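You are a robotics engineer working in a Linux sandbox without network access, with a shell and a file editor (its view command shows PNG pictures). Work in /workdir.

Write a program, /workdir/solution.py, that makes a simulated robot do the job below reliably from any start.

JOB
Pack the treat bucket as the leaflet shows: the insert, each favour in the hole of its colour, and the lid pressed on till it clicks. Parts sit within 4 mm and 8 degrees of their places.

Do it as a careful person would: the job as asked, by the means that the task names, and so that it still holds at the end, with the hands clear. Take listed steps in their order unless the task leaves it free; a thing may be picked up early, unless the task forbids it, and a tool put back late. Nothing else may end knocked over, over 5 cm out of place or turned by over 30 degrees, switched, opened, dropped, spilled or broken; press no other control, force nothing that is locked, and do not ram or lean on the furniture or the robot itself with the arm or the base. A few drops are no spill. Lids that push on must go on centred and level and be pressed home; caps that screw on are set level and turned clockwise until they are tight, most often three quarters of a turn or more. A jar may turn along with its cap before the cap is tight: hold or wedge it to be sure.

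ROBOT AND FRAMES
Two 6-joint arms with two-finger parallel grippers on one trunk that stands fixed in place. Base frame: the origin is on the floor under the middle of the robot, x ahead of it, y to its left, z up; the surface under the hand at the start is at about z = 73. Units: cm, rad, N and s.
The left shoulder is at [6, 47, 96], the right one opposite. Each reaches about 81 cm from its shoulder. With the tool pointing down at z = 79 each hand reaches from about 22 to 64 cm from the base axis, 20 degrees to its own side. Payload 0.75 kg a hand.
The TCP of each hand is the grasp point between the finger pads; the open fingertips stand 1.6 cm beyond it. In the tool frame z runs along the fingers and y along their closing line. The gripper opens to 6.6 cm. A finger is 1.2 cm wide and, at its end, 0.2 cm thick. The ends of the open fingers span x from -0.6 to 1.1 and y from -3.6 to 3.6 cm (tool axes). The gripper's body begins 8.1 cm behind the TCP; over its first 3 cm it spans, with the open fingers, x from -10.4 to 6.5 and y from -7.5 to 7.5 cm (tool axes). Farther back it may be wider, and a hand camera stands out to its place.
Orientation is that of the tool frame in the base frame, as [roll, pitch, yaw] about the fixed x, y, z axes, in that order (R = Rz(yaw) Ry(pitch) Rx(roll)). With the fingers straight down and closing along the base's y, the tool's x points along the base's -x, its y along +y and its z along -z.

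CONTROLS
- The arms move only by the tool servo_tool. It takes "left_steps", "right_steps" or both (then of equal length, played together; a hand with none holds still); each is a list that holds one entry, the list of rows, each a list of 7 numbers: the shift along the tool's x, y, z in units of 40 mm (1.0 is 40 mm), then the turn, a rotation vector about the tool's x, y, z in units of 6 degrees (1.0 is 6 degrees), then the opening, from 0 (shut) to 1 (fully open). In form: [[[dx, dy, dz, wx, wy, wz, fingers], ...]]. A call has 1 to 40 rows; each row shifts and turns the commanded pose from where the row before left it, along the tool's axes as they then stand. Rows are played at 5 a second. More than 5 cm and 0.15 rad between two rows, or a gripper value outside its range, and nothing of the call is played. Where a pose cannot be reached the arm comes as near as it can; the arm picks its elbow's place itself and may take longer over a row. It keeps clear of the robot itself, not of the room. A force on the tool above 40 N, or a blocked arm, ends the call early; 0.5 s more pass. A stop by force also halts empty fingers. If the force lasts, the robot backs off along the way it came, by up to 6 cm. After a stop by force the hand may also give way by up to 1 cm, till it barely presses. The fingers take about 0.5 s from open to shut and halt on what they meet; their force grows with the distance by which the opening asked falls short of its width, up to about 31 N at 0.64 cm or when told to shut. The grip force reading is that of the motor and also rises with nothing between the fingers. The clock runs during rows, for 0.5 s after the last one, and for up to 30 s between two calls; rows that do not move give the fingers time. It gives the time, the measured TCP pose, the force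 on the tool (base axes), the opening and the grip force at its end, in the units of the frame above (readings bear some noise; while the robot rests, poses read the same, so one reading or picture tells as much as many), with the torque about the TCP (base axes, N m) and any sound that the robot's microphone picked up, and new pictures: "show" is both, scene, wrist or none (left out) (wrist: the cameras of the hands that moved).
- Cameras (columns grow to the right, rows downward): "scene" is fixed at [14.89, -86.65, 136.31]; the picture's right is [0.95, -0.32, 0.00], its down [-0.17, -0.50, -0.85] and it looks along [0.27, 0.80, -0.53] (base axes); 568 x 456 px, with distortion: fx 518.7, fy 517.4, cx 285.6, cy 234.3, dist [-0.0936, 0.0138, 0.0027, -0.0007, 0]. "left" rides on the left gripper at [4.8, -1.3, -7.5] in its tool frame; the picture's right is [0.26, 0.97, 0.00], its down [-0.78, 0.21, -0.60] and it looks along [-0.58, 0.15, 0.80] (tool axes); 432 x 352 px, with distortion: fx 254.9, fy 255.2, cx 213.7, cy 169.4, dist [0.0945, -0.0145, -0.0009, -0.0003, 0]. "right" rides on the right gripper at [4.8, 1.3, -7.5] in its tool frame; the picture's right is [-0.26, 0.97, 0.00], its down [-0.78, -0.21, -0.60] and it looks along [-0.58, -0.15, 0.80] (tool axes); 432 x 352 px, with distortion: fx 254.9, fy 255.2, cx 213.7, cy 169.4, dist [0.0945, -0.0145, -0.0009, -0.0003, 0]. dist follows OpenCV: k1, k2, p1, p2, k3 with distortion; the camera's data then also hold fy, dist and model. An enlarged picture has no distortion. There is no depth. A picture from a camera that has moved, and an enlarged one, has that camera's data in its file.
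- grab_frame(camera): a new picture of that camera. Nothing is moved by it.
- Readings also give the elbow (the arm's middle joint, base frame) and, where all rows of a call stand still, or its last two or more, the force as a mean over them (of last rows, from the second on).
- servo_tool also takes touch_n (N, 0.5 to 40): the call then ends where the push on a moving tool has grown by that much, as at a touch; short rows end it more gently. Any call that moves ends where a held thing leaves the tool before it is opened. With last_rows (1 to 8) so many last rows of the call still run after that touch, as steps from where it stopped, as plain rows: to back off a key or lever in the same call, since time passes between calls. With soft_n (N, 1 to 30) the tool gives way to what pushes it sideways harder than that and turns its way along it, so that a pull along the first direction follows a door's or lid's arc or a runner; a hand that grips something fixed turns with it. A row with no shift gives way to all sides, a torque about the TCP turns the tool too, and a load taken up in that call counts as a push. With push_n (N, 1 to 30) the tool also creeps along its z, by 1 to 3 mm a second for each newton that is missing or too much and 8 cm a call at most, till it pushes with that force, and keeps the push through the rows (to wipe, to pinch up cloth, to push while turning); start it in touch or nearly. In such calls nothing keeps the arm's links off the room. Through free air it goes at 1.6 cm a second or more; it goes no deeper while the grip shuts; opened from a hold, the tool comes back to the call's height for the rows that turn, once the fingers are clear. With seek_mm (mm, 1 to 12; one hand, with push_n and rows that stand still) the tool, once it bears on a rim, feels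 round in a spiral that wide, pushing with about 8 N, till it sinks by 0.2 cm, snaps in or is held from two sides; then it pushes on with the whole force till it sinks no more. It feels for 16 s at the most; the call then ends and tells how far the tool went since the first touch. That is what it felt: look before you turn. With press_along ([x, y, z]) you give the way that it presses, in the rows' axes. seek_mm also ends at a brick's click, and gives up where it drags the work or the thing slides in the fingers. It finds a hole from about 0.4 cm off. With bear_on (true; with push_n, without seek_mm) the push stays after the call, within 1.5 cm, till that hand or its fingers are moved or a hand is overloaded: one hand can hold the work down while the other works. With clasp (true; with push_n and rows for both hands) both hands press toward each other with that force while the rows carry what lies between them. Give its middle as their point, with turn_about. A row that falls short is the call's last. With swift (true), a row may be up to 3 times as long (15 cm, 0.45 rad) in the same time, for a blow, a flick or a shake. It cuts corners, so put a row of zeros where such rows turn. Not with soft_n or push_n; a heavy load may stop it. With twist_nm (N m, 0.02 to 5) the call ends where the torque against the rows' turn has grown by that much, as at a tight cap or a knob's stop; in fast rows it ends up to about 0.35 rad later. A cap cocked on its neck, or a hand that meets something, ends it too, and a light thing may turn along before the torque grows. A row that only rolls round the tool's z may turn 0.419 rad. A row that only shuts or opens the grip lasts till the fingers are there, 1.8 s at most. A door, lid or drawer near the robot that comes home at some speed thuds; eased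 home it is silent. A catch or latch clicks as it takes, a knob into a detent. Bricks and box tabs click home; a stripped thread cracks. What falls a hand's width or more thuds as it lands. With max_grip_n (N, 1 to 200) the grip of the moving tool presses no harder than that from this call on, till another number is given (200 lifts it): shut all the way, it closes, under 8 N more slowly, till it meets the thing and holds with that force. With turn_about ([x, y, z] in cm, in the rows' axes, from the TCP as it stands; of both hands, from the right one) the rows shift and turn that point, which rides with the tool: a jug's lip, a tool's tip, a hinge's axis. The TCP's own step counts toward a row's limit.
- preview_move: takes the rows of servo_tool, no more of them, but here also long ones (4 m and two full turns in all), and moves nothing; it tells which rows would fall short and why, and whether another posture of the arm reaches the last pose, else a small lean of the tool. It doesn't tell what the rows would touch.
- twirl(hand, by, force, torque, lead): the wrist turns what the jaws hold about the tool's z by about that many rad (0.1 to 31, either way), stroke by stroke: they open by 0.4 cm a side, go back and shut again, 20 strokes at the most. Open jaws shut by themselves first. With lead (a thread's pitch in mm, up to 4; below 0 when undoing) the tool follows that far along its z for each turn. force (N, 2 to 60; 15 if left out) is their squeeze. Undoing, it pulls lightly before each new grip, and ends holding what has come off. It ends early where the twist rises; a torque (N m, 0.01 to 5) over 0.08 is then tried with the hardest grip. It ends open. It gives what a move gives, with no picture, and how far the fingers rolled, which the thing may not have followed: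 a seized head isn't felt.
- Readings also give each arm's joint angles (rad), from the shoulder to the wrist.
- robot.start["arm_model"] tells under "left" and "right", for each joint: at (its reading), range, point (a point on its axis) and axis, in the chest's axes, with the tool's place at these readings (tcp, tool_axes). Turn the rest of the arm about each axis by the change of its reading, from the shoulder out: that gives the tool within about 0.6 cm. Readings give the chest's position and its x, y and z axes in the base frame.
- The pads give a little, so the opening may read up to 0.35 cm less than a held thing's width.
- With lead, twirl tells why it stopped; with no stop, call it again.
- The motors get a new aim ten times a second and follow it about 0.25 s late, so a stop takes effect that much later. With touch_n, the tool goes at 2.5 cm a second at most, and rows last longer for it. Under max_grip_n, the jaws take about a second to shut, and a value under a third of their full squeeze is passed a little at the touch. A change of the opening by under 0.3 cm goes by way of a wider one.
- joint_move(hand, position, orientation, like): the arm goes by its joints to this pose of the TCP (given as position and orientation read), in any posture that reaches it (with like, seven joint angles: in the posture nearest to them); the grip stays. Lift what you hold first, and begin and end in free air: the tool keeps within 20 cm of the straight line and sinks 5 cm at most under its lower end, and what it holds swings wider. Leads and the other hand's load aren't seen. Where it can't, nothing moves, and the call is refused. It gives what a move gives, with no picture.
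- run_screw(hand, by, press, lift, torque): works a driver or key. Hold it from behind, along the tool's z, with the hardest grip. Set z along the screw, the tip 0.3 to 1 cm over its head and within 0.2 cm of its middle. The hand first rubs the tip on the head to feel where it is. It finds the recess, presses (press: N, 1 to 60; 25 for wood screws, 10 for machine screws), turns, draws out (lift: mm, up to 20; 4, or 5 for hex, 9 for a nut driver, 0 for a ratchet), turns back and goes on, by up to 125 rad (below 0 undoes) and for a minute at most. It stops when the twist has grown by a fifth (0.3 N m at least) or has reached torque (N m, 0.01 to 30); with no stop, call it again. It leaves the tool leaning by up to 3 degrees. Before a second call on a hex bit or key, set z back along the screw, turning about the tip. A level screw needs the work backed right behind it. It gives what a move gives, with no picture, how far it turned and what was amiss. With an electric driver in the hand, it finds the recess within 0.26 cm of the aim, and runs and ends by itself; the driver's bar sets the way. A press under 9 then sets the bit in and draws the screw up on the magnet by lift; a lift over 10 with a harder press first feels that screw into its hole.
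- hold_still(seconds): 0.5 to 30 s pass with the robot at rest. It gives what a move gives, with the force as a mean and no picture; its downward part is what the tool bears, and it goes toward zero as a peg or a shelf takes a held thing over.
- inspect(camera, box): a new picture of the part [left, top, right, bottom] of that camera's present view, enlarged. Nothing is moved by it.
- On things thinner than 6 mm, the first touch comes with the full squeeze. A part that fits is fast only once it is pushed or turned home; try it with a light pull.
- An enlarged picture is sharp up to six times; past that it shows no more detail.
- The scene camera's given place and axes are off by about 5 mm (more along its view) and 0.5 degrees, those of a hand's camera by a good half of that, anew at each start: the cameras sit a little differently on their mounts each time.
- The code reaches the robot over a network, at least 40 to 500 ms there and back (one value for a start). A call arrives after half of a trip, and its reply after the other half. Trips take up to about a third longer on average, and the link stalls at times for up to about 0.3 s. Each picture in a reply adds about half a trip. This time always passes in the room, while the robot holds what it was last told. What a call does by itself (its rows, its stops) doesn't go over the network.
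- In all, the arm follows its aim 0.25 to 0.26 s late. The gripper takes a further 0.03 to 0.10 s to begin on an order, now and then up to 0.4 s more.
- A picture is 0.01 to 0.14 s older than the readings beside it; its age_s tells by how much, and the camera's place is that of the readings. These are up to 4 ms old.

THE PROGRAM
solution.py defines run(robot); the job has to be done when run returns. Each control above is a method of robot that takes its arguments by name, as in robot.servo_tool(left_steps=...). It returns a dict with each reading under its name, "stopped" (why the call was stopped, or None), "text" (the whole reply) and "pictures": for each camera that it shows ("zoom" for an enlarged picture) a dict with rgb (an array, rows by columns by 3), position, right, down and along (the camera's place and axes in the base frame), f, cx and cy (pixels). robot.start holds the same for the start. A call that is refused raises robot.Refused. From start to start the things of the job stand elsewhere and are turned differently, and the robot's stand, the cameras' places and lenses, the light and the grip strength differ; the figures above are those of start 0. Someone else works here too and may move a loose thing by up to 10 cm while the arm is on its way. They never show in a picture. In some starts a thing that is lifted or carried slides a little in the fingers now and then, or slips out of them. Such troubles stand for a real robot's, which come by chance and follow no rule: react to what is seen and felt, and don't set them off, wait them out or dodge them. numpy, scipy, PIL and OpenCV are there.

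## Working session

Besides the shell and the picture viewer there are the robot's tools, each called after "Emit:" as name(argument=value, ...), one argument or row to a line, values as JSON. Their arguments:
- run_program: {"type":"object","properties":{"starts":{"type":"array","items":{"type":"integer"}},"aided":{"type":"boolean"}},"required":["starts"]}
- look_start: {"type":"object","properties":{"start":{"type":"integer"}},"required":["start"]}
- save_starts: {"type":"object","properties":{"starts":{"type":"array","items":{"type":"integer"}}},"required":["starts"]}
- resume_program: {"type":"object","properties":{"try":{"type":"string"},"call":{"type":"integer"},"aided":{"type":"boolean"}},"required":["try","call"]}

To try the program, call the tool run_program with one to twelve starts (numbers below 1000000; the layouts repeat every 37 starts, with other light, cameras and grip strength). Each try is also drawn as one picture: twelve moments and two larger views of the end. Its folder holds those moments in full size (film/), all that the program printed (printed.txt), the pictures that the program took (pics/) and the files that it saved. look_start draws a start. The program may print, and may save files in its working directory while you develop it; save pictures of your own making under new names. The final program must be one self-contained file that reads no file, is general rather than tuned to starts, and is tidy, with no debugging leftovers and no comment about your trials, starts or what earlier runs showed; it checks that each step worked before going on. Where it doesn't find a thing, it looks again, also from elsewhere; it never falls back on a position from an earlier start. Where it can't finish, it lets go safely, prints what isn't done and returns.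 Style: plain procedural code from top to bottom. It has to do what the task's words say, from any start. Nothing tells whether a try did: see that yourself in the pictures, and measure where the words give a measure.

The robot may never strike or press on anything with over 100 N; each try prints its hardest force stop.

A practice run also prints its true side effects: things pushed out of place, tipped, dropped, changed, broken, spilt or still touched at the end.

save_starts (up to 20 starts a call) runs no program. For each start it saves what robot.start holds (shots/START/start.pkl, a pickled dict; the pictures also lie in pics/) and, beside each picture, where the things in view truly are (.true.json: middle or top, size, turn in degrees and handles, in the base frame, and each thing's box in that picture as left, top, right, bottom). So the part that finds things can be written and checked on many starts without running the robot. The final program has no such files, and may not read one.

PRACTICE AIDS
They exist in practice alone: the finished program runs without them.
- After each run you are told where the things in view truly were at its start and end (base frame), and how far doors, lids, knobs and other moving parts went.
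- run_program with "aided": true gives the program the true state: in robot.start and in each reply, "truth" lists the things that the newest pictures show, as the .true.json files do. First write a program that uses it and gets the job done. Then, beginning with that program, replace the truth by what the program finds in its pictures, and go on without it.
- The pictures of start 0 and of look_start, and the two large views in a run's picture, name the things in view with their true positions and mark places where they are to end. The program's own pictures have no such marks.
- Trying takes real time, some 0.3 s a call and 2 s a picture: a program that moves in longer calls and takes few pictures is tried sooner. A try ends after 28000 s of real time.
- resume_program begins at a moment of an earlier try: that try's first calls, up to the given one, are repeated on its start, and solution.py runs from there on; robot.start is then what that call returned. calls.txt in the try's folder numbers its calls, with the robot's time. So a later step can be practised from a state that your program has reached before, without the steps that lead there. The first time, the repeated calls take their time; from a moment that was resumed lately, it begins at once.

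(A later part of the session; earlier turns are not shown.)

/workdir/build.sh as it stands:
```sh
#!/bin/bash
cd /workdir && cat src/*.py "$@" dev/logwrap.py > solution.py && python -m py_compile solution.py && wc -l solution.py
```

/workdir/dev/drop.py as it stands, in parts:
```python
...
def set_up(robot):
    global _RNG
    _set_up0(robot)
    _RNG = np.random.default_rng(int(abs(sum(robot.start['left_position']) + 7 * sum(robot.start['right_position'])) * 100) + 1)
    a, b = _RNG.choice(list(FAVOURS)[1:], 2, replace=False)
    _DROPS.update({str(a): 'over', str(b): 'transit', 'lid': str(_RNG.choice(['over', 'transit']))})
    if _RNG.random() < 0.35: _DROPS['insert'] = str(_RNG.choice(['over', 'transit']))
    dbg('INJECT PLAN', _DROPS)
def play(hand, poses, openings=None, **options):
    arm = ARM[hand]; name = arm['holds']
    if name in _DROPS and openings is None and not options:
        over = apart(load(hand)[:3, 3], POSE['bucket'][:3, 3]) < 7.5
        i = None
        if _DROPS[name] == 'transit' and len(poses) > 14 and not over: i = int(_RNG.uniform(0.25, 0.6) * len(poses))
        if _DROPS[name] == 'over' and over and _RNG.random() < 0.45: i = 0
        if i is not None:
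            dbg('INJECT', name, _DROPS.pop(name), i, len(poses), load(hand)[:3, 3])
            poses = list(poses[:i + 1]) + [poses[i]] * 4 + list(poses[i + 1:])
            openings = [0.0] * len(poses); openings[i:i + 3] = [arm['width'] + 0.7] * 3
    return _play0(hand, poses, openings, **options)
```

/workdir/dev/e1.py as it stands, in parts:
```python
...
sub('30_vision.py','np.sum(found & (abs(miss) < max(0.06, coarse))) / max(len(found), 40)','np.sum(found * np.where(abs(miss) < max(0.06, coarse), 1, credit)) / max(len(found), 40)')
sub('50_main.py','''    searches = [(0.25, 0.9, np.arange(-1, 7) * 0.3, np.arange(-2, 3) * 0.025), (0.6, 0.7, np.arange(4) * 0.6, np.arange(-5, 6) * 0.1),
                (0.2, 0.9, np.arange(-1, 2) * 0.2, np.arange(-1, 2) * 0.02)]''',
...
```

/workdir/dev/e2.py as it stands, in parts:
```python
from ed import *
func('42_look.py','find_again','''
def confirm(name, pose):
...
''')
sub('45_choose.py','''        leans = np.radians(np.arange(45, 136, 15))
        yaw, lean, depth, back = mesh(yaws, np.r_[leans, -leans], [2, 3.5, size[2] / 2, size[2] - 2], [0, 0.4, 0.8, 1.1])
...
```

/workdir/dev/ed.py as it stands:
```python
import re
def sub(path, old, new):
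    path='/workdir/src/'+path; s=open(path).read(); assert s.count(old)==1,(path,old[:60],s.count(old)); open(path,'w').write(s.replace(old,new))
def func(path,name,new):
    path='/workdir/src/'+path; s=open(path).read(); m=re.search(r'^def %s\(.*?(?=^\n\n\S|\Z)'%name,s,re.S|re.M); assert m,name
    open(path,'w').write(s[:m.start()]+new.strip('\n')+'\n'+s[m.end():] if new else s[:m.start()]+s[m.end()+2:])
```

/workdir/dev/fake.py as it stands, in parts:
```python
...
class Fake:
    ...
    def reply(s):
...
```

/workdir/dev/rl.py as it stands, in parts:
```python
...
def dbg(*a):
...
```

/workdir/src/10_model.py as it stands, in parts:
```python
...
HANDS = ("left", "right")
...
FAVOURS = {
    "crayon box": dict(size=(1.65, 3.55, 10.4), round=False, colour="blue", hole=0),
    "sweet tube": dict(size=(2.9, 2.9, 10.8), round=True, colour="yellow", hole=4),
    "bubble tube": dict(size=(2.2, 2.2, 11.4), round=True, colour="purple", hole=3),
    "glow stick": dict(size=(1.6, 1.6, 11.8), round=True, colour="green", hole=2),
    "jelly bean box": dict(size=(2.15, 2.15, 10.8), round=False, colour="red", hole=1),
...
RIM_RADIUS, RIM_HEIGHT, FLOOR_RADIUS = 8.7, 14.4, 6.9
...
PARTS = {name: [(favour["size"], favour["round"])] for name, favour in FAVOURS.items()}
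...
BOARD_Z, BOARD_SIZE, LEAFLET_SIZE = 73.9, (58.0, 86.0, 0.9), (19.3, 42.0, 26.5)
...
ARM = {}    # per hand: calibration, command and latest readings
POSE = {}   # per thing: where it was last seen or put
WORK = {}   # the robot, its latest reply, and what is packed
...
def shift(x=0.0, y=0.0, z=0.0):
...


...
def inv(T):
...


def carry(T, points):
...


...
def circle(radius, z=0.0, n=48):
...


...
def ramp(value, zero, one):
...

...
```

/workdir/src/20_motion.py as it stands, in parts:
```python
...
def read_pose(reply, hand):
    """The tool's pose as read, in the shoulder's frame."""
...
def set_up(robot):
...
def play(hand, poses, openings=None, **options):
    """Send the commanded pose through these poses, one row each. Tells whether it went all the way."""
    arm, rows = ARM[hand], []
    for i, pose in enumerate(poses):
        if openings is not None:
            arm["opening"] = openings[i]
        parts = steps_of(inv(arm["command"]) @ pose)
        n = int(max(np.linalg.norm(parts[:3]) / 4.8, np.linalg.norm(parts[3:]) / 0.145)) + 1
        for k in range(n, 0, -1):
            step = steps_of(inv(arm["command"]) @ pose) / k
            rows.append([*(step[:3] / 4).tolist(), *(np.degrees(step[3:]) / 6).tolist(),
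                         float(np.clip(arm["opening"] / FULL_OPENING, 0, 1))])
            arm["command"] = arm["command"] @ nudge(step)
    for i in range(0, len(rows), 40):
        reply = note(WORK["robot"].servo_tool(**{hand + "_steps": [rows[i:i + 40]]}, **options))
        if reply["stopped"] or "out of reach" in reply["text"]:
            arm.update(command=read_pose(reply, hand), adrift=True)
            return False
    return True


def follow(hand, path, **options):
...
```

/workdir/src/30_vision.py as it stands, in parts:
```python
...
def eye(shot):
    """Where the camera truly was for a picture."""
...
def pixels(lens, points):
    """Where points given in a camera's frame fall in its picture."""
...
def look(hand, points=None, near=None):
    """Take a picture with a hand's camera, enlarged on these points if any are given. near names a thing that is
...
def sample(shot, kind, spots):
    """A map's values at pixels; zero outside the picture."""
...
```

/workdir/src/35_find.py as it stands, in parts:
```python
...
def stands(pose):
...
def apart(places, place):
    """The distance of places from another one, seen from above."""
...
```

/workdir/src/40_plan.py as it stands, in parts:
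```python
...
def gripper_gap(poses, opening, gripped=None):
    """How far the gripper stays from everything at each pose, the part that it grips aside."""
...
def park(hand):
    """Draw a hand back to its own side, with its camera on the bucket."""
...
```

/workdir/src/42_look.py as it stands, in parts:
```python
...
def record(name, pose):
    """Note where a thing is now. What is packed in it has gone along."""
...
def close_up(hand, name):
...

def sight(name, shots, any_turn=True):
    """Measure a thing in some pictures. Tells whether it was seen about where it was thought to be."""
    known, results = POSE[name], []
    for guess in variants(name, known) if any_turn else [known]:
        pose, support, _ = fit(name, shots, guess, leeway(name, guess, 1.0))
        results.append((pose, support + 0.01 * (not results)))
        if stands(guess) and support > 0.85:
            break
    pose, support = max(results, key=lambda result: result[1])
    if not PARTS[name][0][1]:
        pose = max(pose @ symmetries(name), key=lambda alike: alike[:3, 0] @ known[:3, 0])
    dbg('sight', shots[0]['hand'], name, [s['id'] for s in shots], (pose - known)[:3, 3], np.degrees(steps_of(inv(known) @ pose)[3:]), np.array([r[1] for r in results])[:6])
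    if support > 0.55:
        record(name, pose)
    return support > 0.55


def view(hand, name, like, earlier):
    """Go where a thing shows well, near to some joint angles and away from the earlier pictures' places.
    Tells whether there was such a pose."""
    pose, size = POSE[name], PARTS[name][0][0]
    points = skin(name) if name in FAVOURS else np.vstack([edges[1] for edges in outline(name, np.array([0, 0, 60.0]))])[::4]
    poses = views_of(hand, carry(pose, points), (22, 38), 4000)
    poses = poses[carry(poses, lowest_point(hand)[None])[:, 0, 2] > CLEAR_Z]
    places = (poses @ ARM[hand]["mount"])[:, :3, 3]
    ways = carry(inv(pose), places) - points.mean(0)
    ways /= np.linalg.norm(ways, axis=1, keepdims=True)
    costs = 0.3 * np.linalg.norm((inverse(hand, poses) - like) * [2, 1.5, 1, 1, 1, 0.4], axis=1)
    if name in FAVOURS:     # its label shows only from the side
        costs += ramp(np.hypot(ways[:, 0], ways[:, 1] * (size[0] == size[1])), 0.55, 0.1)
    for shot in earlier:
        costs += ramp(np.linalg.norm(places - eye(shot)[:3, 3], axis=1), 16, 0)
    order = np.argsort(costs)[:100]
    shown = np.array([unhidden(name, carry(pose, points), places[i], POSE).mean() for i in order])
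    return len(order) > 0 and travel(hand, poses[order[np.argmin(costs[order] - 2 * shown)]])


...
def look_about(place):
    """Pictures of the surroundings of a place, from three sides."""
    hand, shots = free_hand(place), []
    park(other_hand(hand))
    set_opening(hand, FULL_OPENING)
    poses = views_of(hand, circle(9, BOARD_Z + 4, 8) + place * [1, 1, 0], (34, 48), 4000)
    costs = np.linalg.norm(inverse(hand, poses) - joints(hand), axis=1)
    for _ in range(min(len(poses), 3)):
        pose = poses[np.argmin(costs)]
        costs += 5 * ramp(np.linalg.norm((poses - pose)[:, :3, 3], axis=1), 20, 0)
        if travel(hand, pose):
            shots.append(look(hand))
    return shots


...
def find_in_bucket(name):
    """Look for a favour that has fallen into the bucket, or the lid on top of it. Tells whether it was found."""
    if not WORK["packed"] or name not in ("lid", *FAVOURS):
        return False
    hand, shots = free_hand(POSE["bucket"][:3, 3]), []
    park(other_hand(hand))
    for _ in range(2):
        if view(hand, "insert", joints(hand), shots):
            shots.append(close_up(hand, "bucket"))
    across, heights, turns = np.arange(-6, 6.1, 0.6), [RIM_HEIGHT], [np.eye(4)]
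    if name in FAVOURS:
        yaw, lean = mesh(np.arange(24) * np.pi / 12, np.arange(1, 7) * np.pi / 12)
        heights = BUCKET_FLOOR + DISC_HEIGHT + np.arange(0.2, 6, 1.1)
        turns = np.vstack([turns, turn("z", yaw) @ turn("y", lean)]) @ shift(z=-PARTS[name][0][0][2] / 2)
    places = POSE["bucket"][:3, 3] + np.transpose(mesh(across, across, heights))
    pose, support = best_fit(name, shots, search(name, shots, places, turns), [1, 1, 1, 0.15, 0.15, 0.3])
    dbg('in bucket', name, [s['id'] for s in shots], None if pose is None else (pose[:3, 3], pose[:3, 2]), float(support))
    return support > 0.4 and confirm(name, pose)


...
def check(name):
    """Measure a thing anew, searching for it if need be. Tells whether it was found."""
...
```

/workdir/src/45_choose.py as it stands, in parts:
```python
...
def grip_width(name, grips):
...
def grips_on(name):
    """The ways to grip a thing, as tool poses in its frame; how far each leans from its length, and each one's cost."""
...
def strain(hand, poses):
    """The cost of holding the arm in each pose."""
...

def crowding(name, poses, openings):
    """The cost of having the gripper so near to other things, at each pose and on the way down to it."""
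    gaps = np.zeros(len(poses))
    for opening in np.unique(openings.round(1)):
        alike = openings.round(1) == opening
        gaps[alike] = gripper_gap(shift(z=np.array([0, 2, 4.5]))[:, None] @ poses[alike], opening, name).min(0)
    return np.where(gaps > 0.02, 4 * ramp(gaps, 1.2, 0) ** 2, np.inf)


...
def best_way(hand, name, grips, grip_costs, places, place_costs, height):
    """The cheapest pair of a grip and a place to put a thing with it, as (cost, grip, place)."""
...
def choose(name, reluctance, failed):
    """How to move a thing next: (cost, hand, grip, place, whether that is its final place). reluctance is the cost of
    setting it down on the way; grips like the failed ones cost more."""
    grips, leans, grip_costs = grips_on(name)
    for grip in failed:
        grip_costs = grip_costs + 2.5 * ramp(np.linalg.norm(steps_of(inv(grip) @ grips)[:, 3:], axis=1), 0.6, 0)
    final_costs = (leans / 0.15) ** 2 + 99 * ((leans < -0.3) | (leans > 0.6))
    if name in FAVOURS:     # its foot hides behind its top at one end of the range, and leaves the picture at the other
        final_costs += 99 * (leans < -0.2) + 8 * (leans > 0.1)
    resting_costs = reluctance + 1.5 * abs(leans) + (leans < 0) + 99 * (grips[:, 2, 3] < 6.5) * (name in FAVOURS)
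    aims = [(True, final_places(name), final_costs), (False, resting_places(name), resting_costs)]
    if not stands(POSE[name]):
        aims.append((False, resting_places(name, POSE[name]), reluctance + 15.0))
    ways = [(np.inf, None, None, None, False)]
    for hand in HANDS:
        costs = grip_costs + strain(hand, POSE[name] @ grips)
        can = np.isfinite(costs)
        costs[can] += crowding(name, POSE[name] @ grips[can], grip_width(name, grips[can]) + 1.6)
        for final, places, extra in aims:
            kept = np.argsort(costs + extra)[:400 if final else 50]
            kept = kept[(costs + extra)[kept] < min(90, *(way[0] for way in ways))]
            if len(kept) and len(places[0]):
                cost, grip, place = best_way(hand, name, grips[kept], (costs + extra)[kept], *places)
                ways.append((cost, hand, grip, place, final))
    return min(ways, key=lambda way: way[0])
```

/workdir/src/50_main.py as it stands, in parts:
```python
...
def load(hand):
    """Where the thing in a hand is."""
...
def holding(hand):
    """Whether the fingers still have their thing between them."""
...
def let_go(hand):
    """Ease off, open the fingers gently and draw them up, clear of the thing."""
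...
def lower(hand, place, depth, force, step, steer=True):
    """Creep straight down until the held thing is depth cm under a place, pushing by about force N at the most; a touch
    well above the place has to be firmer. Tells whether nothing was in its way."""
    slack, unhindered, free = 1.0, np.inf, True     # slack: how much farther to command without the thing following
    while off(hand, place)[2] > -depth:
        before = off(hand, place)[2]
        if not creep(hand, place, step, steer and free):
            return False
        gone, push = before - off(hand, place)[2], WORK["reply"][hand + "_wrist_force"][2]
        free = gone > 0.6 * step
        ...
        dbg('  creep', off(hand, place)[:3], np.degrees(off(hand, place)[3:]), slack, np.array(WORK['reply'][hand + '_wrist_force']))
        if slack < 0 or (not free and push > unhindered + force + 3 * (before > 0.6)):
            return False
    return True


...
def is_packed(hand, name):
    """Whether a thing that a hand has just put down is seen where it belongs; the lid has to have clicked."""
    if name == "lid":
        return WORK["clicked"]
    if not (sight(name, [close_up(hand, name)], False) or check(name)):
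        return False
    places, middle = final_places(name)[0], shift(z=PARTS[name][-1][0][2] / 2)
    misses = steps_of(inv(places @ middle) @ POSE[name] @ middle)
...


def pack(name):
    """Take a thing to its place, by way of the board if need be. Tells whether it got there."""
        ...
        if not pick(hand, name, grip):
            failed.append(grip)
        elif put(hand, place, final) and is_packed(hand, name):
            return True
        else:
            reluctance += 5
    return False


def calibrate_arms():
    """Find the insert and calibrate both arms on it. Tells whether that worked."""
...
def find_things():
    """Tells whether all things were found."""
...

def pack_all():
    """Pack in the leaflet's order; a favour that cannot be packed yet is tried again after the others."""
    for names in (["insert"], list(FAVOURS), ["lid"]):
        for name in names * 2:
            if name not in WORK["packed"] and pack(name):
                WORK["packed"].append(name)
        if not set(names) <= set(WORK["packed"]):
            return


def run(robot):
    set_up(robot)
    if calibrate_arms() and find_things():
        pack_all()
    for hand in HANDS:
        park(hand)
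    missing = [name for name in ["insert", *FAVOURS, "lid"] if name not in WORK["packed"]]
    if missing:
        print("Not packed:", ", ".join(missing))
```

```bash
cd /workdir/dev; cat > e3.py <<'E'
from ed import *
sub('42_look.py','''def sight(name, shots, any_turn=True):''','''def top_is_missing(name, shot, pose):
    """Whether a picture shows another colour where a standing favour's top would be, as in its empty ring."""
    spots = pixels(shot, carry(inv(eye(shot)) @ pose, circle(0.4, PARTS[name][0][0][2], 6)))
    return stands(pose) and sample(shot, "open", spots) @ (sample(shot, FAVOURS[name]["colour"], spots) - 0.3) < 0


def sight(name, shots, any_turn=True):''')
sub('42_look.py','''    if support > 0.55:
        record(name, pose)
    return support > 0.55
''','''    if support < 0.55 or (name in FAVOURS and top_is_missing(name, shots[-1], pose)):
        return False
    record(name, pose)
    return True
''')
sub('42_look.py','''    for shot in earlier:
        costs += ramp(''','''    if name in WORK["packed"]:     # it shows only from over the bucket
        costs += 2 * ramp(ways[:, 2], 0.97, 0.85)
    for shot in earlier:
        costs += ramp(''')
sub('42_look.py','''            shots.append(close_up(hand, "bucket"))''','''            shots.append(look(hand))''')
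sub('20_motion.py','''        if reply["stopped"] or "out of reach" in reply["text"]:
            arm.update(command=read_pose(reply, hand), adrift=True)
            return False
''','''        if reply["stopped"] or "out of reach" in reply["text"]:
            arm.update(command=read_pose(reply, hand), adrift=True)
            return False
        if arm["holds"] and not holding(hand):
            return False
''')
sub('50_main.py','''        if slack < 0 or (not free and push > unhindered + force + 3 * (before > 0.6)):''','''        if slack < 0 or push > unhindered + force + 3 * (before > 0.6) + 8 * free:''')
func('50_main.py','put','''
def give_up(hand):
    """Lower the held thing straight down until it rests on something, and let go."""
    lower(hand, load(hand), load(hand)[2, 3] - BOARD_Z + 0.5, 4, 0.4, False)
    let_go(hand)


def put(hand, place, final):
    """Put the held thing at a place; if that fails, at its final place or on the board as things then are.
    A thing that has slipped out is taken to be under the hand."""
    arm = ARM[hand]
    name = arm["holds"]
    for attempt in range(9):
        if attempt:
            final = final and attempt < 6 and (attempt % 2 or check("bucket"))
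            place = best_way(hand, name, inv(arm["grasp"])[None], [0], *(final_places if final else resting_places)(name))[2]
        method = dict(insert=lower_insert, lid=press_lid).get(name, slot_favour) if final else set_down
        if place is not None and method(hand, place):
            let_go(hand)
            return
        dbg('PUT FAILED', ARM[hand]['width'])
        if not holding(hand):
            dbg('DROPPED', name, arm['width'], load(hand)[:3, 3])
            fallen = shift(*load(hand)[:2, 3], BOARD_Z)
            POSE[name], arm["holds"] = place if place is not None and apart(fallen[:3, 3], place[:3, 3]) < 3 else fallen, None
            return
    give_up(hand)
''')
sub('50_main.py','''    """Whether a thing that a hand has just put down is seen where it belongs; the lid has to have clicked."""
    if name == "lid":
        return WORK["clicked"]
    if not (sight(name, [close_up(hand, name)], False) or check(name)):
        return False
''','''    """See where a thing is that a hand has just put down or lost. Tells whether that is where it belongs; the lid has
    to have clicked."""
    if name == "lid" and WORK["clicked"]:
        return True
    if not (sight(name, [close_up(hand, name)], False) or check(name)) or name == "lid":
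        return False
''')
sub('50_main.py','''            failed.append(grip)
        elif put(hand, place, final) and is_packed(hand, name):
            return True
        else:
            reluctance += 5
''','''            failed.append(grip)
            continue
        put(hand, place, final)
        if is_packed(hand, name):
            return True
        reluctance += 5
''')
func('50_main.py','pack_all','''
def pack_all():
    """Pack in the leaflet's order. A favour that cannot be packed yet is tried again after the others, unless it lies
    in the bucket, in their way."""
    for names in (["insert"], list(FAVOURS), ["lid"]):
        for name in names * 2:
            if name in WORK["packed"]:
                continue
            if pack(name):
                WORK["packed"].append(name)
            elif apart(POSE[name][:3, 3], POSE["bucket"][:3, 3]) < RIM_RADIUS and not stands(POSE[name]):
                return
        if not set(names) <= set(WORK["packed"]):
            return
''')
func('50_main.py','run','''
def run(robot):
    """Do the job, leave the hands clear, and tell what is not done."""
    set_up(robot)
    try:
        if calibrate_arms() and find_things():
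            pack_all()
    except robot.Refused as refusal:
        print("A call was refused:", refusal)
    with contextlib.suppress(robot.Refused):
        for hand in HANDS:
            if ARM[hand]["holds"]:
                give_up(hand)
            park(hand)
    missing = [name for name in ["insert", *FAVOURS, "lid"] if name not in WORK["packed"]]
    if missing:
        print("Not packed:", ", ".join(missing))
''')
E
python e3.py; cat > t40.py <<'E'
# why no grip is found at the end of a run
from rl import *
L=load(sys.argv[1]); name=sys.argv[2]; s=L['shots'][int(sys.argv[3])]; POSE.update(s['pose'])
WORK['packed']=['insert']
print(POSE[name][:3,3],POSE[name][:3,2], POSE['bucket'][:3,3])
grips,leans,c=grips_on(name); print(len(grips))
for h in HANDS:
    st=strain(h,POSE[name]@grips); ok=np.isfinite(st); print(h,ok.sum())
    if not ok.any(): continue
    for extra in (1.6,1.0,0.6):
        g=gripper_gap(shift(z=np.array([0,2,4.5]))[:,None]@POSE[name]@grips[ok],float(grip_width(name,grips[ok])[0])+extra,name).min(0)
        i=np.argmax(g); print('  ',extra,(g>0.02).sum(),'%.2f'%g.max(),np.degrees(leans[ok][i]),grips[ok][i][:3,3])
E
for a in "020_start28 sweet 95" "020_start11 sweet 89" "020_start28 glow 149" "020_start6 bubble 149" "020_start31 jelly -1"; do set -- $a; n=$2; case $n in sweet) n="sweet tube";; glow) n="glow stick";; bubble) n="bubble tube";; jelly) n="jelly bean box";; esac; echo == $a; python t40.py $1 "$n" $3; done
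```

```text
== 020_start28 sweet 95
[35.03 -6.82 81.78] [-0.62 -0.78  0.  ] [ 34.28 -13.27  73.96]
256
left 33
   1.6 0 -0.51 135.0 [-0.74  0.    1.61]
   1.0 0 -0.52 -135.0 [-0.39  0.    1.26]
   0.6 0 -0.50 -135.0 [-0.39  0.    1.26]
right 74
   1.6 0 -0.13 -90.0 [-1.1   0.    8.55]
   1.0 0 -0.09 -75.0 [-0.84  0.    8.77]
   0.6 0 -0.11 -90.0 [-0.4   0.    8.55]
== 020_start11 sweet 89
[ 35.96 -10.03  81.72] [ 0.52 -0.85 -0.  ] [ 41.19 -13.43  73.86]
512
left 52
   1.6 0 -0.10 -119.99999999999999 [-0.8  -0.21  1.23]
   1.0 0 -0.14 135.0 [-0.72 -0.19  1.61]
   0.6 0 -0.08 119.99999999999999 [-1.04 -0.28  1.67]
right 512
   1.6 0 -0.09 -90.0 [-0.4   0.    1.75]
   1.0 0 -0.04 -90.0 [-1.1   0.    1.75]
   0.6 0 -0.05 -90.0 [-0.4   0.    1.75]
== 020_start28 glow 149
[ 30.05 -16.63  81.11] [0.95 0.3  0.01] [ 34.28 -13.27  73.96]
256
left 0
right 224
   1.6 0 -0.36 75.0 [-0.71  0.   10.25]
   1.0 0 -0.21 -75.0 [-1.13  0.    9.84]
   0.6 0 -0.07 -75.0 [-1.13  0.    8.34]
== 020_start6 bubble 149
[ 49.28 -12.12  75.03] [ 0.51 -0.86 -0.  ] [ 44.14 -19.13  73.95]
256
left 0
right 183
   1.6 0 -0.80 -45.0 [-0.95  0.    8.5 ]
   1.0 0 -0.73 -45.0 [-0.95  0.    8.5 ]
   0.6 0 -0.73 -45.0 [-0.95  0.    8.5 ]
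== 020_start31 jelly -1
[55.25  6.98 76.72] [ 0.96  0.22 -0.15] [ 41.96 -13.5   73.94]
224
left 0
right 0
```

```bash
cd /workdir/dev; cat > e4.py <<'E'
from ed import *
sub('45_choose.py','''def crowding(name, poses, openings):
    """The cost of having the gripper so near to other things, at each pose and on the way down to it."""''','''def crowding(name, poses, openings, brush=0.0):
    """The cost of having the gripper so near to other things, at each pose and on the way down to it. As a last resort
    it may brush them by brush cm."""''')
sub('45_choose.py','''    return np.where(gaps > 0.02, 4 * ramp(gaps, 1.2, 0) ** 2, np.inf)''','''    return np.select([gaps > 0.02, gaps > 0.02 - brush], [4 * ramp(gaps, 1.2, 0) ** 2, 35 - 40 * gaps], np.inf)''')
sub('45_choose.py','''        costs[can] += crowding(name, POSE[name] @ grips[can], grip_width(name, grips[can]) + 1.6)''','''        costs[can] += crowding(name, POSE[name] @ grips[can], grip_width(name, grips[can]) + 1.6, 0.3 * (not stands(POSE[name])))''')
E
python e4.py; python - <<'E'
s=open('drop.py').read()
s=s.replace("""            poses = list(poses[:i + 1]) + [poses[i]] * 4 + list(poses[i + 1:])
            openings = [0.0] * len(poses); openings[i:i + 3] = [arm['width'] + 0.7] * 3
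""","""            poses = list(poses[:i + 1]) + [poses[i]] * 4
            openings = [0.0] * len(poses); openings[i:i + 3] = [arm['width'] + 0.7] * 3
""").replace("* 100) + 1)","* 100) + 2)")
open('drop.py','w').write(s)
E
cd ..; ./build.sh dev/drop.py; cd dev; cat > t41.py <<'E'
from rl import *
for run,name,i in (('020_start28','sweet tube',95),('020_start11','sweet tube',89),('020_start28','glow stick',149)):
    L=load(run); POSE.update(L['shots'][i]['pose']); WORK['packed']=['insert']; r=choose(name,5,[]); print(r[0],r[1],r[4],None if r[1] is None else r[3][:3,2:].T)
E
python t41.py; python t12.py 8 14 33 | cut -c1-150
```

```text
1646 solution.py
65.76723305946877 right False [[-0.5  -0.87  0.  ]
 [32.73 10.45 75.35]]
47.860673627665626 right False [[  0.     0.     1.  ]
 [ 49.46 -27.07  73.9 ]]
inf None False None
8 |ins l0:7 R0:0 |cra l30:7 R-10:2 |swe l75:10 R0:2 |bub l25:6 R0:1 |glo l0:6 R0:0 |jel l15:6 R0:2 |lid R0:1 1021 12s
14 |ins R0:0 |cra l60:9 R-10:2 |swe l15:6 R0:2 |bub r25:6 R0:1 |glo l10:6 R0:0 |jel l35:8 R0:2 |lid R0:1 909 12s
33 |ins l0:6 R0:0 |cra l5:6 R-10:2 |swe l0:5 R0:2 |bub R-10:3 |glo l0:5 R5:0 |jel l0:6 R0:2 |lid R0:1 949 13s
```

Emit:
run_program(
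  starts=[0,2,6,8,9,11,13,17,23,28,31,36],
  aided=true,
)

```text
start 0: the program ran to its end; ended at 922 s after 621 calls; force stops 0; side effects: none; picture: runs/021_start0/film.png
truly, at the start (base frame, cm): treat bucket middle [38.1, -13.7, 81.1], turned -103.0 degrees; card insert middle [38.7, 13.1, 79.9], turned 176.0 degrees; bubble tube middle [51.7, 2.7, 79.8], turned -91.0 degrees; sweet tube middle [43.9, 27.4, 79.3], turned -140.0 degrees; crayon box middle [59.3, 13.8, 79.1], turned -108.0 degrees; jelly bean box middle [51.8, 8.5, 79.5], turned -91.0 degrees; glow stick middle [52.0, 20.1, 80.0], turned -91.0 degrees; bucket lid middle [43.1, -36.6, 75.8], turned 103.0 degrees; bucket kit board middle [49.0, -12.5, 73.4], turned -91.0 degrees; winding peg middle [46.5, 62.2, 76.1], turned -90.0 degrees; winding peg middle [46.5, 57.8, 76.1], turned -90.0 degrees; leaflet middle [67.3, -12.8, 87.2], turned -91.0 degrees; favour holder middle [51.9, 14.6, 74.5], turned -91.0 degrees
truly, at the end (base frame, cm): treat bucket middle [38.1, -13.6, 81.1], turned -103.0 degrees; card insert middle [38.1, -13.7, 80.8], turned 151.0 degrees; bubble tube middle [37.5, -9.0, 80.7], turned 126.0 degrees; sweet tube middle [33.5, -12.8, 80.4], turned 150.0 degrees; crayon box middle [35.9, -17.7, 80.2], turned 151.0 degrees; jelly bean box middle [41.2, -16.9, 80.4], turned -47.0 degrees; glow stick middle [42.2, -11.7, 80.9], turned 97.0 degrees; bucket lid middle [38.1, -13.6, 89.4], turned 133.0 degrees; winding peg middle [46.5, 57.8, 76.1], turned -90.0 degrees; winding peg middle [51.0, 57.8, 76.1], turned -90.0 degrees; spool spindle middle [55.5, 57.8, 79.0], turned -90.0 degrees; crank handle middle [55.5, 62.2, 77.3], turned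 -90.0 degrees

start 2: the program ran to its end; ended at 1430 s after 835 calls; force stops 0; side effects: none; picture: runs/021_start2/film.png
truly, at the start (base frame, cm): treat bucket middle [43.1, -18.9, 81.1], turned -90.0 degrees; card insert middle [38.8, 2.6, 79.9], turned -65.0 degrees; bubble tube middle [53.7, -3.7, 79.8], turned -90.0 degrees; sweet tube middle [52.9, 31.3, 74.5], turned -178.0 degrees; crayon box middle [61.7, 23.7, 79.1], turned -62.0 degrees; jelly bean box middle [53.8, 2.1, 79.5], turned -90.0 degrees; glow stick middle [53.9, 13.7, 80.0], turned -90.0 degrees; bucket lid middle [38.9, -41.3, 75.8], turned 110.0 degrees; favour holder middle [53.8, 8.2, 74.5], turned -90.0 degrees; bucket kit board middle [51.1, -19.0, 73.4], turned -90.0 degrees
truly, at the end (base frame, cm): treat bucket middle [43.4, -19.0, 81.1], turned -93.0 degrees; card insert middle [43.5, -19.0, 80.5], turned 117.0 degrees; bubble tube middle [45.5, -15.0, 80.5], turned 123.0 degrees; sweet tube middle [40.3, -15.8, 80.2], turned 100.0 degrees; crayon box middle [39.3, -21.2, 80.0], turned -63.0 degrees; jelly bean box middle [44.2, -23.6, 80.2], turned 9.0 degrees; glow stick middle [48.1, -19.7, 80.7], turned -8.0 degrees; bucket lid middle [40.0, -34.4, 81.9], turned 108.0 degrees; winding peg middle [46.5, 52.8, 76.1], turned -90.0 degrees; winding peg middle [46.5, 57.2, 76.1], turned -90.0 degrees; winding peg middle [51.0, 52.8, 76.1], turned -90.0 degrees; winding peg middle [51.0, 57.2, 76.1], turned -90.0 degrees; spool spindle middle [55.5, 52.8, 79.0], turned -90.0 degrees; crank handle middle [55.5, 57.2, 77.3], turned -90.0 degrees; ball of twine middle [37.6, -70.5, 76.6], turned -83.0 degrees; cauldron shade middle [47.5,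 -67.5, 74.6], turned -90.0 degrees
Not packed: lid

start 6: the program ran to its end; ended at 1163 s after 811 calls; force stops 0; side effects: none; picture: runs/021_start6/film.png
truly, at the start (base frame, cm): treat bucket middle [44.0, -19.5, 81.1], turned -90.0 degrees; card insert middle [39.5, 2.0, 79.9], turned -65.0 degrees; bubble tube middle [54.5, -4.2, 79.8], turned -90.0 degrees; sweet tube middle [63.3, 10.0, 79.3], turned -102.0 degrees; crayon box middle [45.5, 19.6, 79.1], turned 63.0 degrees; jelly bean box middle [54.5, 1.6, 79.5], turned -90.0 degrees; glow stick middle [54.5, 13.2, 80.0], turned -90.0 degrees; bucket lid middle [40.0, -46.7, 75.8], turned 0.0 degrees; bucket kit board middle [52.0, -19.5, 73.4], turned -90.0 degrees; leaflet middle [70.4, -19.5, 87.2], turned -90.0 degrees; favour holder middle [54.5, 7.6, 74.5], turned -90.0 degrees
truly, at the end (base frame, cm): treat bucket middle [44.0, -19.5, 81.1], turned -90.0 degrees; card insert middle [44.0, -19.5, 80.8], turned 105.0 degrees; bubble tube middle [46.9, -16.0, 80.7], turned -73.0 degrees; sweet tube middle [41.5, -15.7, 80.4], turned 141.0 degrees; crayon box middle [39.6, -20.6, 80.2], turned -75.0 degrees; jelly bean box middle [43.8, -24.2, 80.4], turned 87.0 degrees; glow stick middle [48.3, -21.2, 80.9], turned -17.0 degrees; bucket lid middle [44.0, -19.5, 89.4], turned 32.0 degrees; winding peg middle [51.5, 52.8, 76.1], turned -90.0 degrees; winding peg middle [51.5, 57.2, 76.1], turned -90.0 degrees; ball of twine middle [40.7, -70.7, 76.6], turned -109.0 degrees

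start 8: the program ran to its end; ended at 1502 s after 876 calls; force stops 0; side effects: none; picture: runs/021_start8/film.png
truly, at the start (base frame, cm): treat bucket middle [35.0, -15.3, 81.1], turned -18.0 degrees; card insert middle [32.1, 16.9, 79.9], turned 160.0 degrees; bubble tube middle [49.5, 0.8, 79.8], turned -90.0 degrees; sweet tube middle [58.9, 35.3, 74.5], turned -7.0 degrees; crayon box middle [57.4, 10.9, 79.1], turned -114.0 degrees; jelly bean box middle [49.5, 6.6, 79.5], turned -90.0 degrees; glow stick middle [49.5, 18.2, 80.0], turned -90.0 degrees; bucket lid middle [42.6, -40.5, 75.8], turned -175.0 degrees; bucket kit board middle [47.0, -14.5, 73.4], turned -90.0 degrees; favour holder middle [49.5, 12.6, 74.5], turned -90.0 degrees; leaflet middle [65.4, -14.5, 87.2], turned -90.0 degrees
truly, at the end (base frame, cm): treat bucket middle [35.0, -15.4, 81.1], turned -18.0 degrees; card insert middle [35.0, -15.5, 80.5], turned 135.0 degrees; bubble tube middle [35.7, -10.9, 80.5], turned 160.0 degrees; sweet tube middle [30.8, -13.3, 80.2], turned 96.0 degrees; crayon box middle [31.7, -18.8, 80.0], turned 135.0 degrees; jelly bean box middle [33.8, -17.7, 83.8], turned -65.0 degrees; glow stick middle [39.5, -14.7, 80.7], turned -5.0 degrees; bucket lid middle [42.6, -40.5, 75.8], turned -175.0 degrees; winding peg middle [46.5, 57.8, 76.1], turned -90.0 degrees; ball of twine middle [32.1, -65.0, 76.6], turned -106.0 degrees; winding peg middle [46.5, 62.2, 76.1], turned -90.0 degrees; winding peg middle [51.0, 57.8, 76.1], turned -90.0 degrees; winding peg middle [51.0, 62.2, 76.1], turned -90.0 degrees; spool spindle middle [55.5, 57.8, 79.0], turned -90.0 degrees; cauldron shade middle [47.5, -62.5, 74.6], turned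 -90.0 degrees; crank handle middle [55.5, 62.2, 77.3], turned -90.0 degrees
Not packed: jelly bean box, lid

start 9: the program ran to its end; ended at 1373 s after 798 calls; force stops 0; side effects: none; picture: runs/021_start9/film.png
truly, at the start (base frame, cm): treat bucket middle [40.1, -16.5, 81.1], turned 96.0 degrees; card insert middle [36.3, 4.8, 79.9], turned 45.0 degrees; bubble tube middle [52.1, 2.0, 79.8], turned -89.0 degrees; sweet tube middle [44.5, 29.2, 79.3], turned -128.0 degrees; crayon box middle [57.8, 20.9, 79.1], turned 36.0 degrees; jelly bean box middle [52.1, 7.8, 79.5], turned -89.0 degrees; glow stick middle [52.0, 19.4, 80.0], turned -89.0 degrees; bucket lid middle [44.7, -40.2, 75.8], turned 6.0 degrees; bucket kit board middle [49.8, -13.4, 73.4], turned -89.0 degrees; favour holder middle [52.0, 13.8, 74.5], turned -89.0 degrees; leaflet middle [68.1, -13.2, 87.2], turned -89.0 degrees
truly, at the end (base frame, cm): treat bucket middle [40.2, -16.5, 81.1], turned 95.0 degrees; card insert middle [40.3, -16.5, 80.8], turned 31.0 degrees; bubble tube middle [44.7, -18.3, 80.7], turned 126.0 degrees; sweet tube middle [43.5, -13.0, 80.4], turned -170.0 degrees; crayon box middle [38.0, -12.6, 80.2], turned -150.0 degrees; jelly bean box middle [55.6, 8.0, 77.6], turned -88.0 degrees; glow stick middle [40.0, -21.1, 80.9], turned -95.0 degrees; bucket lid middle [44.7, -40.2, 75.8], turned 6.0 degrees; ball of twine middle [33.0, -62.9, 76.6], turned -74.0 degrees; winding peg middle [46.5, 57.8, 76.1], turned -90.0 degrees; winding peg middle [46.5, 62.2, 76.1], turned -90.0 degrees; winding peg middle [51.0, 57.8, 76.1], turned -90.0 degrees; winding peg middle [51.0, 62.2, 76.1], turned -90.0 degrees; cauldron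 shade middle [47.5, -62.5, 74.6], turned -90.0 degrees; spool spindle middle [55.5, 57.8, 79.0], turned -90.0 degrees; crank handle middle [55.5, 62.2, 77.3], turned -90.0 degrees
Not packed: jelly bean box, lid

start 11: the program ran to its end; ended at 906 s after 655 calls; force stops 0; side effects: none; picture: runs/021_start11/film.png
truly, at the start (base frame, cm): treat bucket middle [41.2, -13.4, 81.1], turned -88.0 degrees; card insert middle [34.7, 10.4, 79.9], turned 144.0 degrees; bubble tube middle [51.3, 2.2, 79.8], turned -88.0 degrees; sweet tube middle [58.6, 12.9, 79.3], turned 85.0 degrees; crayon box middle [54.0, -4.6, 79.1], turned 44.0 degrees; jelly bean box middle [51.1, 8.0, 79.5], turned -88.0 degrees; glow stick middle [50.7, 19.6, 80.0], turned -88.0 degrees; bucket lid middle [41.1, -43.4, 75.8], turned 30.0 degrees; favour holder middle [50.9, 14.0, 74.5], turned -88.0 degrees; bucket kit board middle [49.2, -13.2, 73.4], turned -88.0 degrees
truly, at the end (base frame, cm): treat bucket middle [41.2, -13.5, 81.1], turned -88.0 degrees; card insert middle [41.2, -13.4, 80.8], turned 121.0 degrees; bubble tube middle [43.0, -9.1, 80.7], turned 98.0 degrees; sweet tube middle [37.8, -10.4, 80.4], turned -64.0 degrees; crayon box middle [37.3, -15.7, 80.2], turned -59.0 degrees; jelly bean box middle [42.3, -17.8, 80.4], turned 103.0 degrees; glow stick middle [45.8, -13.9, 80.9], turned 4.0 degrees; bucket lid middle [41.2, -13.5, 89.4], turned 75.0 degrees; winding peg middle [46.5, 57.8, 76.1], turned -90.0 degrees; ball of twine middle [36.4, -65.3, 76.6], turned -99.0 degrees; winding peg middle [51.0, 57.8, 76.1], turned -90.0 degrees; winding peg middle [51.0, 62.2, 76.1], turned -90.0 degrees

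start 13: the program ran to its end; ended at 970 s after 673 calls; force stops 0; side effects: none; picture: runs/021_start13/film.png
truly, at the start (base frame, cm): treat bucket middle [47.6, -16.6, 81.1], turned -172.0 degrees; card insert middle [38.4, 4.2, 79.9], turned 176.0 degrees; bubble tube middle [54.8, 0.3, 79.8], turned -95.0 degrees; sweet tube middle [65.0, 16.6, 79.3], turned -177.0 degrees; crayon box middle [40.4, 17.9, 79.1], turned -152.0 degrees; jelly bean box middle [55.3, 6.1, 79.5], turned -95.0 degrees; glow stick middle [56.3, 17.6, 80.0], turned -95.0 degrees; bucket lid middle [43.6, -43.3, 75.8], turned -96.0 degrees; favour holder middle [55.8, 12.1, 74.5], turned -95.0 degrees; bucket kit board middle [51.0, -14.8, 73.4], turned -95.0 degrees
truly, at the end (base frame, cm): treat bucket middle [47.6, -16.6, 81.1], turned -174.0 degrees; card insert middle [47.6, -16.6, 80.8], turned 150.0 degrees; bubble tube middle [47.1, -12.1, 80.7], turned 115.0 degrees; sweet tube middle [43.2, -15.7, 80.4], turned 89.0 degrees; crayon box middle [45.3, -20.5, 80.2], turned 150.0 degrees; jelly bean box middle [50.6, -20.1, 80.4], turned -49.0 degrees; glow stick middle [51.8, -14.7, 80.9], turned 103.0 degrees; bucket lid middle [47.6, -16.6, 89.4], turned -67.0 degrees; winding peg middle [46.5, 52.8, 76.1], turned -90.0 degrees; winding peg middle [46.5, 57.2, 76.1], turned -90.0 degrees; winding peg middle [51.0, 52.8, 76.1], turned -90.0 degrees; winding peg middle [51.0, 57.2, 76.1], turned -90.0 degrees; ball of twine middle [31.3, -69.4, 76.6], turned -101.0 degrees; spool spindle middle [55.5, 52.8, 79.0], turned -90.0 degrees; crank handle middle [55.5, 57.2, 77.3], turned -90.0 degrees; cauldron shade middle [47.5, -67.5, 74.6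], turned -90.0 degrees

start 17: the program ran to its end; ended at 999 s after 579 calls; force stops 0; side effects: none; picture: runs/021_start17/film.png
truly, at the start (base frame, cm): treat bucket middle [37.9, -4.4, 81.1], turned 159.0 degrees; card insert middle [36.4, 19.6, 79.9], turned -7.0 degrees; bubble tube middle [53.5, 12.1, 79.8], turned -90.0 degrees; sweet tube middle [48.4, 34.7, 79.3], turned 79.0 degrees; crayon box middle [42.1, 37.4, 79.1], turned -12.0 degrees; jelly bean box middle [53.5, 17.9, 79.5], turned -90.0 degrees; glow stick middle [53.6, 29.5, 80.0], turned -90.0 degrees; bucket lid middle [36.3, -26.9, 75.8], turned -90.0 degrees; bucket kit board middle [51.0, -3.1, 73.4], turned -90.0 degrees; favour holder middle [53.6, 24.0, 74.5], turned -90.0 degrees
truly, at the end (base frame, cm): treat bucket middle [38.0, -4.5, 81.1], turned 155.0 degrees; card insert middle [38.1, -4.5, 80.8], turned 116.0 degrees; bubble tube middle [40.3, -0.5, 80.7], turned -92.0 degrees; sweet tube middle [34.9, -1.2, 80.4], turned 48.0 degrees; crayon box middle [33.9, -6.6, 80.2], turned 116.0 degrees; jelly bean box middle [38.5, -7.4, 85.0], turned -83.0 degrees; glow stick middle [42.6, -5.3, 80.9], turned -25.0 degrees; bucket lid middle [31.6, -15.5, 82.8], turned -39.0 degrees; cauldron shade middle [52.5, -52.5, 74.6], turned -90.0 degrees
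Not packed: lid

start 23: the program ran to its end; ended at 794 s after 438 calls; force stops 0; side effects: none; picture: runs/021_start23/film.png
truly, at the start (base frame, cm): treat bucket middle [48.6, -10.0, 81.1], turned -69.0 degrees; card insert middle [39.9, 12.4, 79.9], turned -99.0 degrees; bubble tube middle [56.4, 6.3, 79.8], turned -90.0 degrees; sweet tube middle [50.9, 33.5, 79.3], turned -56.0 degrees; crayon box middle [42.0, 28.8, 79.1], turned -62.0 degrees; jelly bean box middle [56.4, 12.1, 79.5], turned -90.0 degrees; glow stick middle [56.5, 23.7, 80.0], turned -90.0 degrees; bucket lid middle [41.3, -38.7, 75.8], turned -170.0 degrees; favour holder middle [56.5, 18.2, 74.5], turned -90.0 degrees; bucket kit board middle [53.8, -9.0, 73.4], turned -90.0 degrees
truly, at the end (base frame, cm): treat bucket middle [36.6, -37.8, 82.8], turned -161.0 degrees; card insert middle [42.4, -17.8, 81.2], turned -29.0 degrees; bubble tube middle [56.4, 6.3, 79.8], turned -90.0 degrees; sweet tube middle [50.9, 33.5, 79.3], turned -56.0 degrees; crayon box middle [42.0, 28.8, 79.1], turned -62.0 degrees; jelly bean box middle [56.4, 12.1, 79.5], turned -90.0 degrees; glow stick middle [56.5, 23.7, 80.0], turned -90.0 degrees; bucket lid middle [41.2, -41.3, 75.8], turned -164.0 degrees; ball of twine middle [39.9, -62.6, 76.6], turned -86.0 degrees; winding peg middle [51.5, 62.8, 76.1], turned -90.0 degrees; cauldron shade middle [52.5, -57.5, 74.6], turned -90.0 degrees; winding peg middle [51.5, 67.2, 76.1], turned -90.0 degrees; winding peg middle [56.0, 62.8, 76.1], turned -90.0 degrees
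Not packed: insert, crayon box, sweet tube, bubble tube, glow stick, jelly bean box, lid

start 28: the program ran to its end; ended at 988 s after 745 calls; force stops 0; side effects: none; picture: runs/021_start28/film.png
truly, at the start (base frame, cm): treat bucket middle [34.2, -13.3, 81.1], turned -82.0 degrees; card insert middle [34.9, 22.7, 79.9], turned -116.0 degrees; bubble tube middle [51.3, 1.8, 79.8], turned -89.0 degrees; sweet tube middle [30.6, 1.6, 79.3], turned -139.0 degrees; crayon box middle [37.3, 4.3, 79.1], turned 165.0 degrees; jelly bean box middle [51.1, 7.6, 79.5], turned -89.0 degrees; glow stick middle [50.9, 19.2, 80.0], turned -89.0 degrees; bucket lid middle [44.0, -43.3, 75.8], turned 89.0 degrees; favour holder middle [51.0, 13.6, 74.5], turned -89.0 degrees; bucket kit board middle [49.1, -13.6, 73.4], turned -89.0 degrees; leaflet middle [67.5, -13.2, 87.2], turned -89.0 degrees
truly, at the end (base frame, cm): treat bucket middle [34.5, -13.3, 81.1], turned -82.0 degrees; card insert middle [34.6, -13.2, 80.8], turned -30.0 degrees; bubble tube middle [35.2, -17.9, 80.7], turned -50.0 degrees; sweet tube middle [39.1, -14.2, 80.4], turned -19.0 degrees; crayon box middle [37.0, -9.3, 80.2], turned 150.0 degrees; jelly bean box middle [31.6, -9.8, 80.4], turned -47.0 degrees; glow stick middle [30.3, -15.1, 80.9], turned -4.0 degrees; bucket lid middle [34.5, -13.3, 89.4], turned 122.0 degrees; ball of twine middle [29.1, -66.0, 76.6], turned -116.0 degrees; winding peg middle [46.5, 57.8, 76.1], turned -90.0 degrees; winding peg middle [46.5, 62.2, 76.1], turned -90.0 degrees; winding peg middle [51.0, 57.8, 76.1], turned -90.0 degrees; cauldron shade middle [47.5, -62.5, 74.6], turned -90.0 degrees; winding peg middle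 [51.0, 62.2, 76.1], turned -90.0 degrees; spool spindle middle [55.5, 57.8, 79.0], turned -90.0 degrees; crank handle middle [55.5, 62.2, 77.3], turned -90.0 degrees

start 31: the program ran to its end; ended at 1012 s after 707 calls; force stops 0; side effects: none; picture: runs/021_start31/film.png
truly, at the start (base frame, cm): treat bucket middle [41.6, -13.5, 81.1], turned -11.0 degrees; card insert middle [38.1, 16.1, 79.9], turned 126.0 degrees; bubble tube middle [54.3, 1.3, 79.8], turned -90.0 degrees; sweet tube middle [36.3, 1.0, 79.3], turned -85.0 degrees; crayon box middle [59.3, 28.9, 79.1], turned -117.0 degrees; jelly bean box middle [54.3, 7.1, 79.5], turned -90.0 degrees; glow stick middle [54.3, 18.7, 80.0], turned -90.0 degrees; bucket lid middle [42.7, -45.9, 75.8], turned -16.0 degrees; favour holder middle [54.3, 13.1, 74.5], turned -90.0 degrees; bucket kit board middle [51.8, -14.0, 73.4], turned -90.0 degrees
truly, at the end (base frame, cm): treat bucket middle [41.7, -13.4, 81.1], turned -11.0 degrees; card insert middle [41.6, -13.4, 80.8], turned -166.0 degrees; bubble tube middle [38.1, -10.3, 80.7], turned 152.0 degrees; sweet tube middle [37.6, -15.8, 80.4], turned -114.0 degrees; crayon box middle [42.7, -17.8, 80.2], turned -166.0 degrees; jelly bean box middle [46.3, -13.6, 80.4], turned -94.0 degrees; glow stick middle [43.4, -9.2, 80.9], turned 68.0 degrees; bucket lid middle [41.7, -13.4, 89.4], turned 25.0 degrees; ball of twine middle [39.0, -65.8, 76.6], turned -82.0 degrees; winding peg middle [51.5, 57.8, 76.1], turned -90.0 degrees; winding peg middle [51.5, 62.2, 76.1], turned -90.0 degrees; winding peg middle [56.0, 57.8, 76.1], turned -90.0 degrees; cauldron shade middle [52.5, -62.5, 74.6], turned -90.0 degrees

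start 36: the program ran to its end; ended at 1542 s after 932 calls; force stops 0; side effects: none; picture: runs/021_start36/film.png
truly, at the start (base frame, cm): treat bucket middle [47.2, -11.4, 81.1], turned -89.0 degrees; card insert middle [41.1, 9.5, 79.9], turned 180.0 degrees; bubble tube middle [57.6, 3.9, 79.8], turned -89.0 degrees; sweet tube middle [60.6, -3.2, 79.3], turned -94.0 degrees; crayon box middle [41.2, 22.7, 79.1], turned -150.0 degrees; jelly bean box middle [57.6, 9.7, 79.5], turned -89.0 degrees; glow stick middle [57.5, 21.3, 80.0], turned -89.0 degrees; bucket lid middle [49.0, -40.9, 75.8], turned -18.0 degrees; bucket kit board middle [55.2, -11.4, 73.4], turned -89.0 degrees; leaflet middle [73.6, -11.2, 87.2], turned -89.0 degrees
truly, at the end (base frame, cm): treat bucket middle [48.2, -11.5, 81.1], turned -88.0 degrees; card insert middle [48.2, -11.6, 80.8], turned 107.0 degrees; bubble tube middle [51.0, -7.9, 80.7], turned -93.0 degrees; sweet tube middle [45.6, -7.8, 80.4], turned 60.0 degrees; crayon box middle [43.9, -12.9, 80.2], turned 107.0 degrees; jelly bean box middle [48.1, -16.3, 80.4], turned -1.0 degrees; glow stick middle [52.6, -13.1, 80.9], turned -152.0 degrees; bucket lid middle [48.2, -11.5, 89.4], turned 12.0 degrees; ball of twine middle [38.1, -61.5, 76.6], turned -109.0 degrees; cauldron shade middle [52.5, -62.5, 74.6], turned -90.0 degrees
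```

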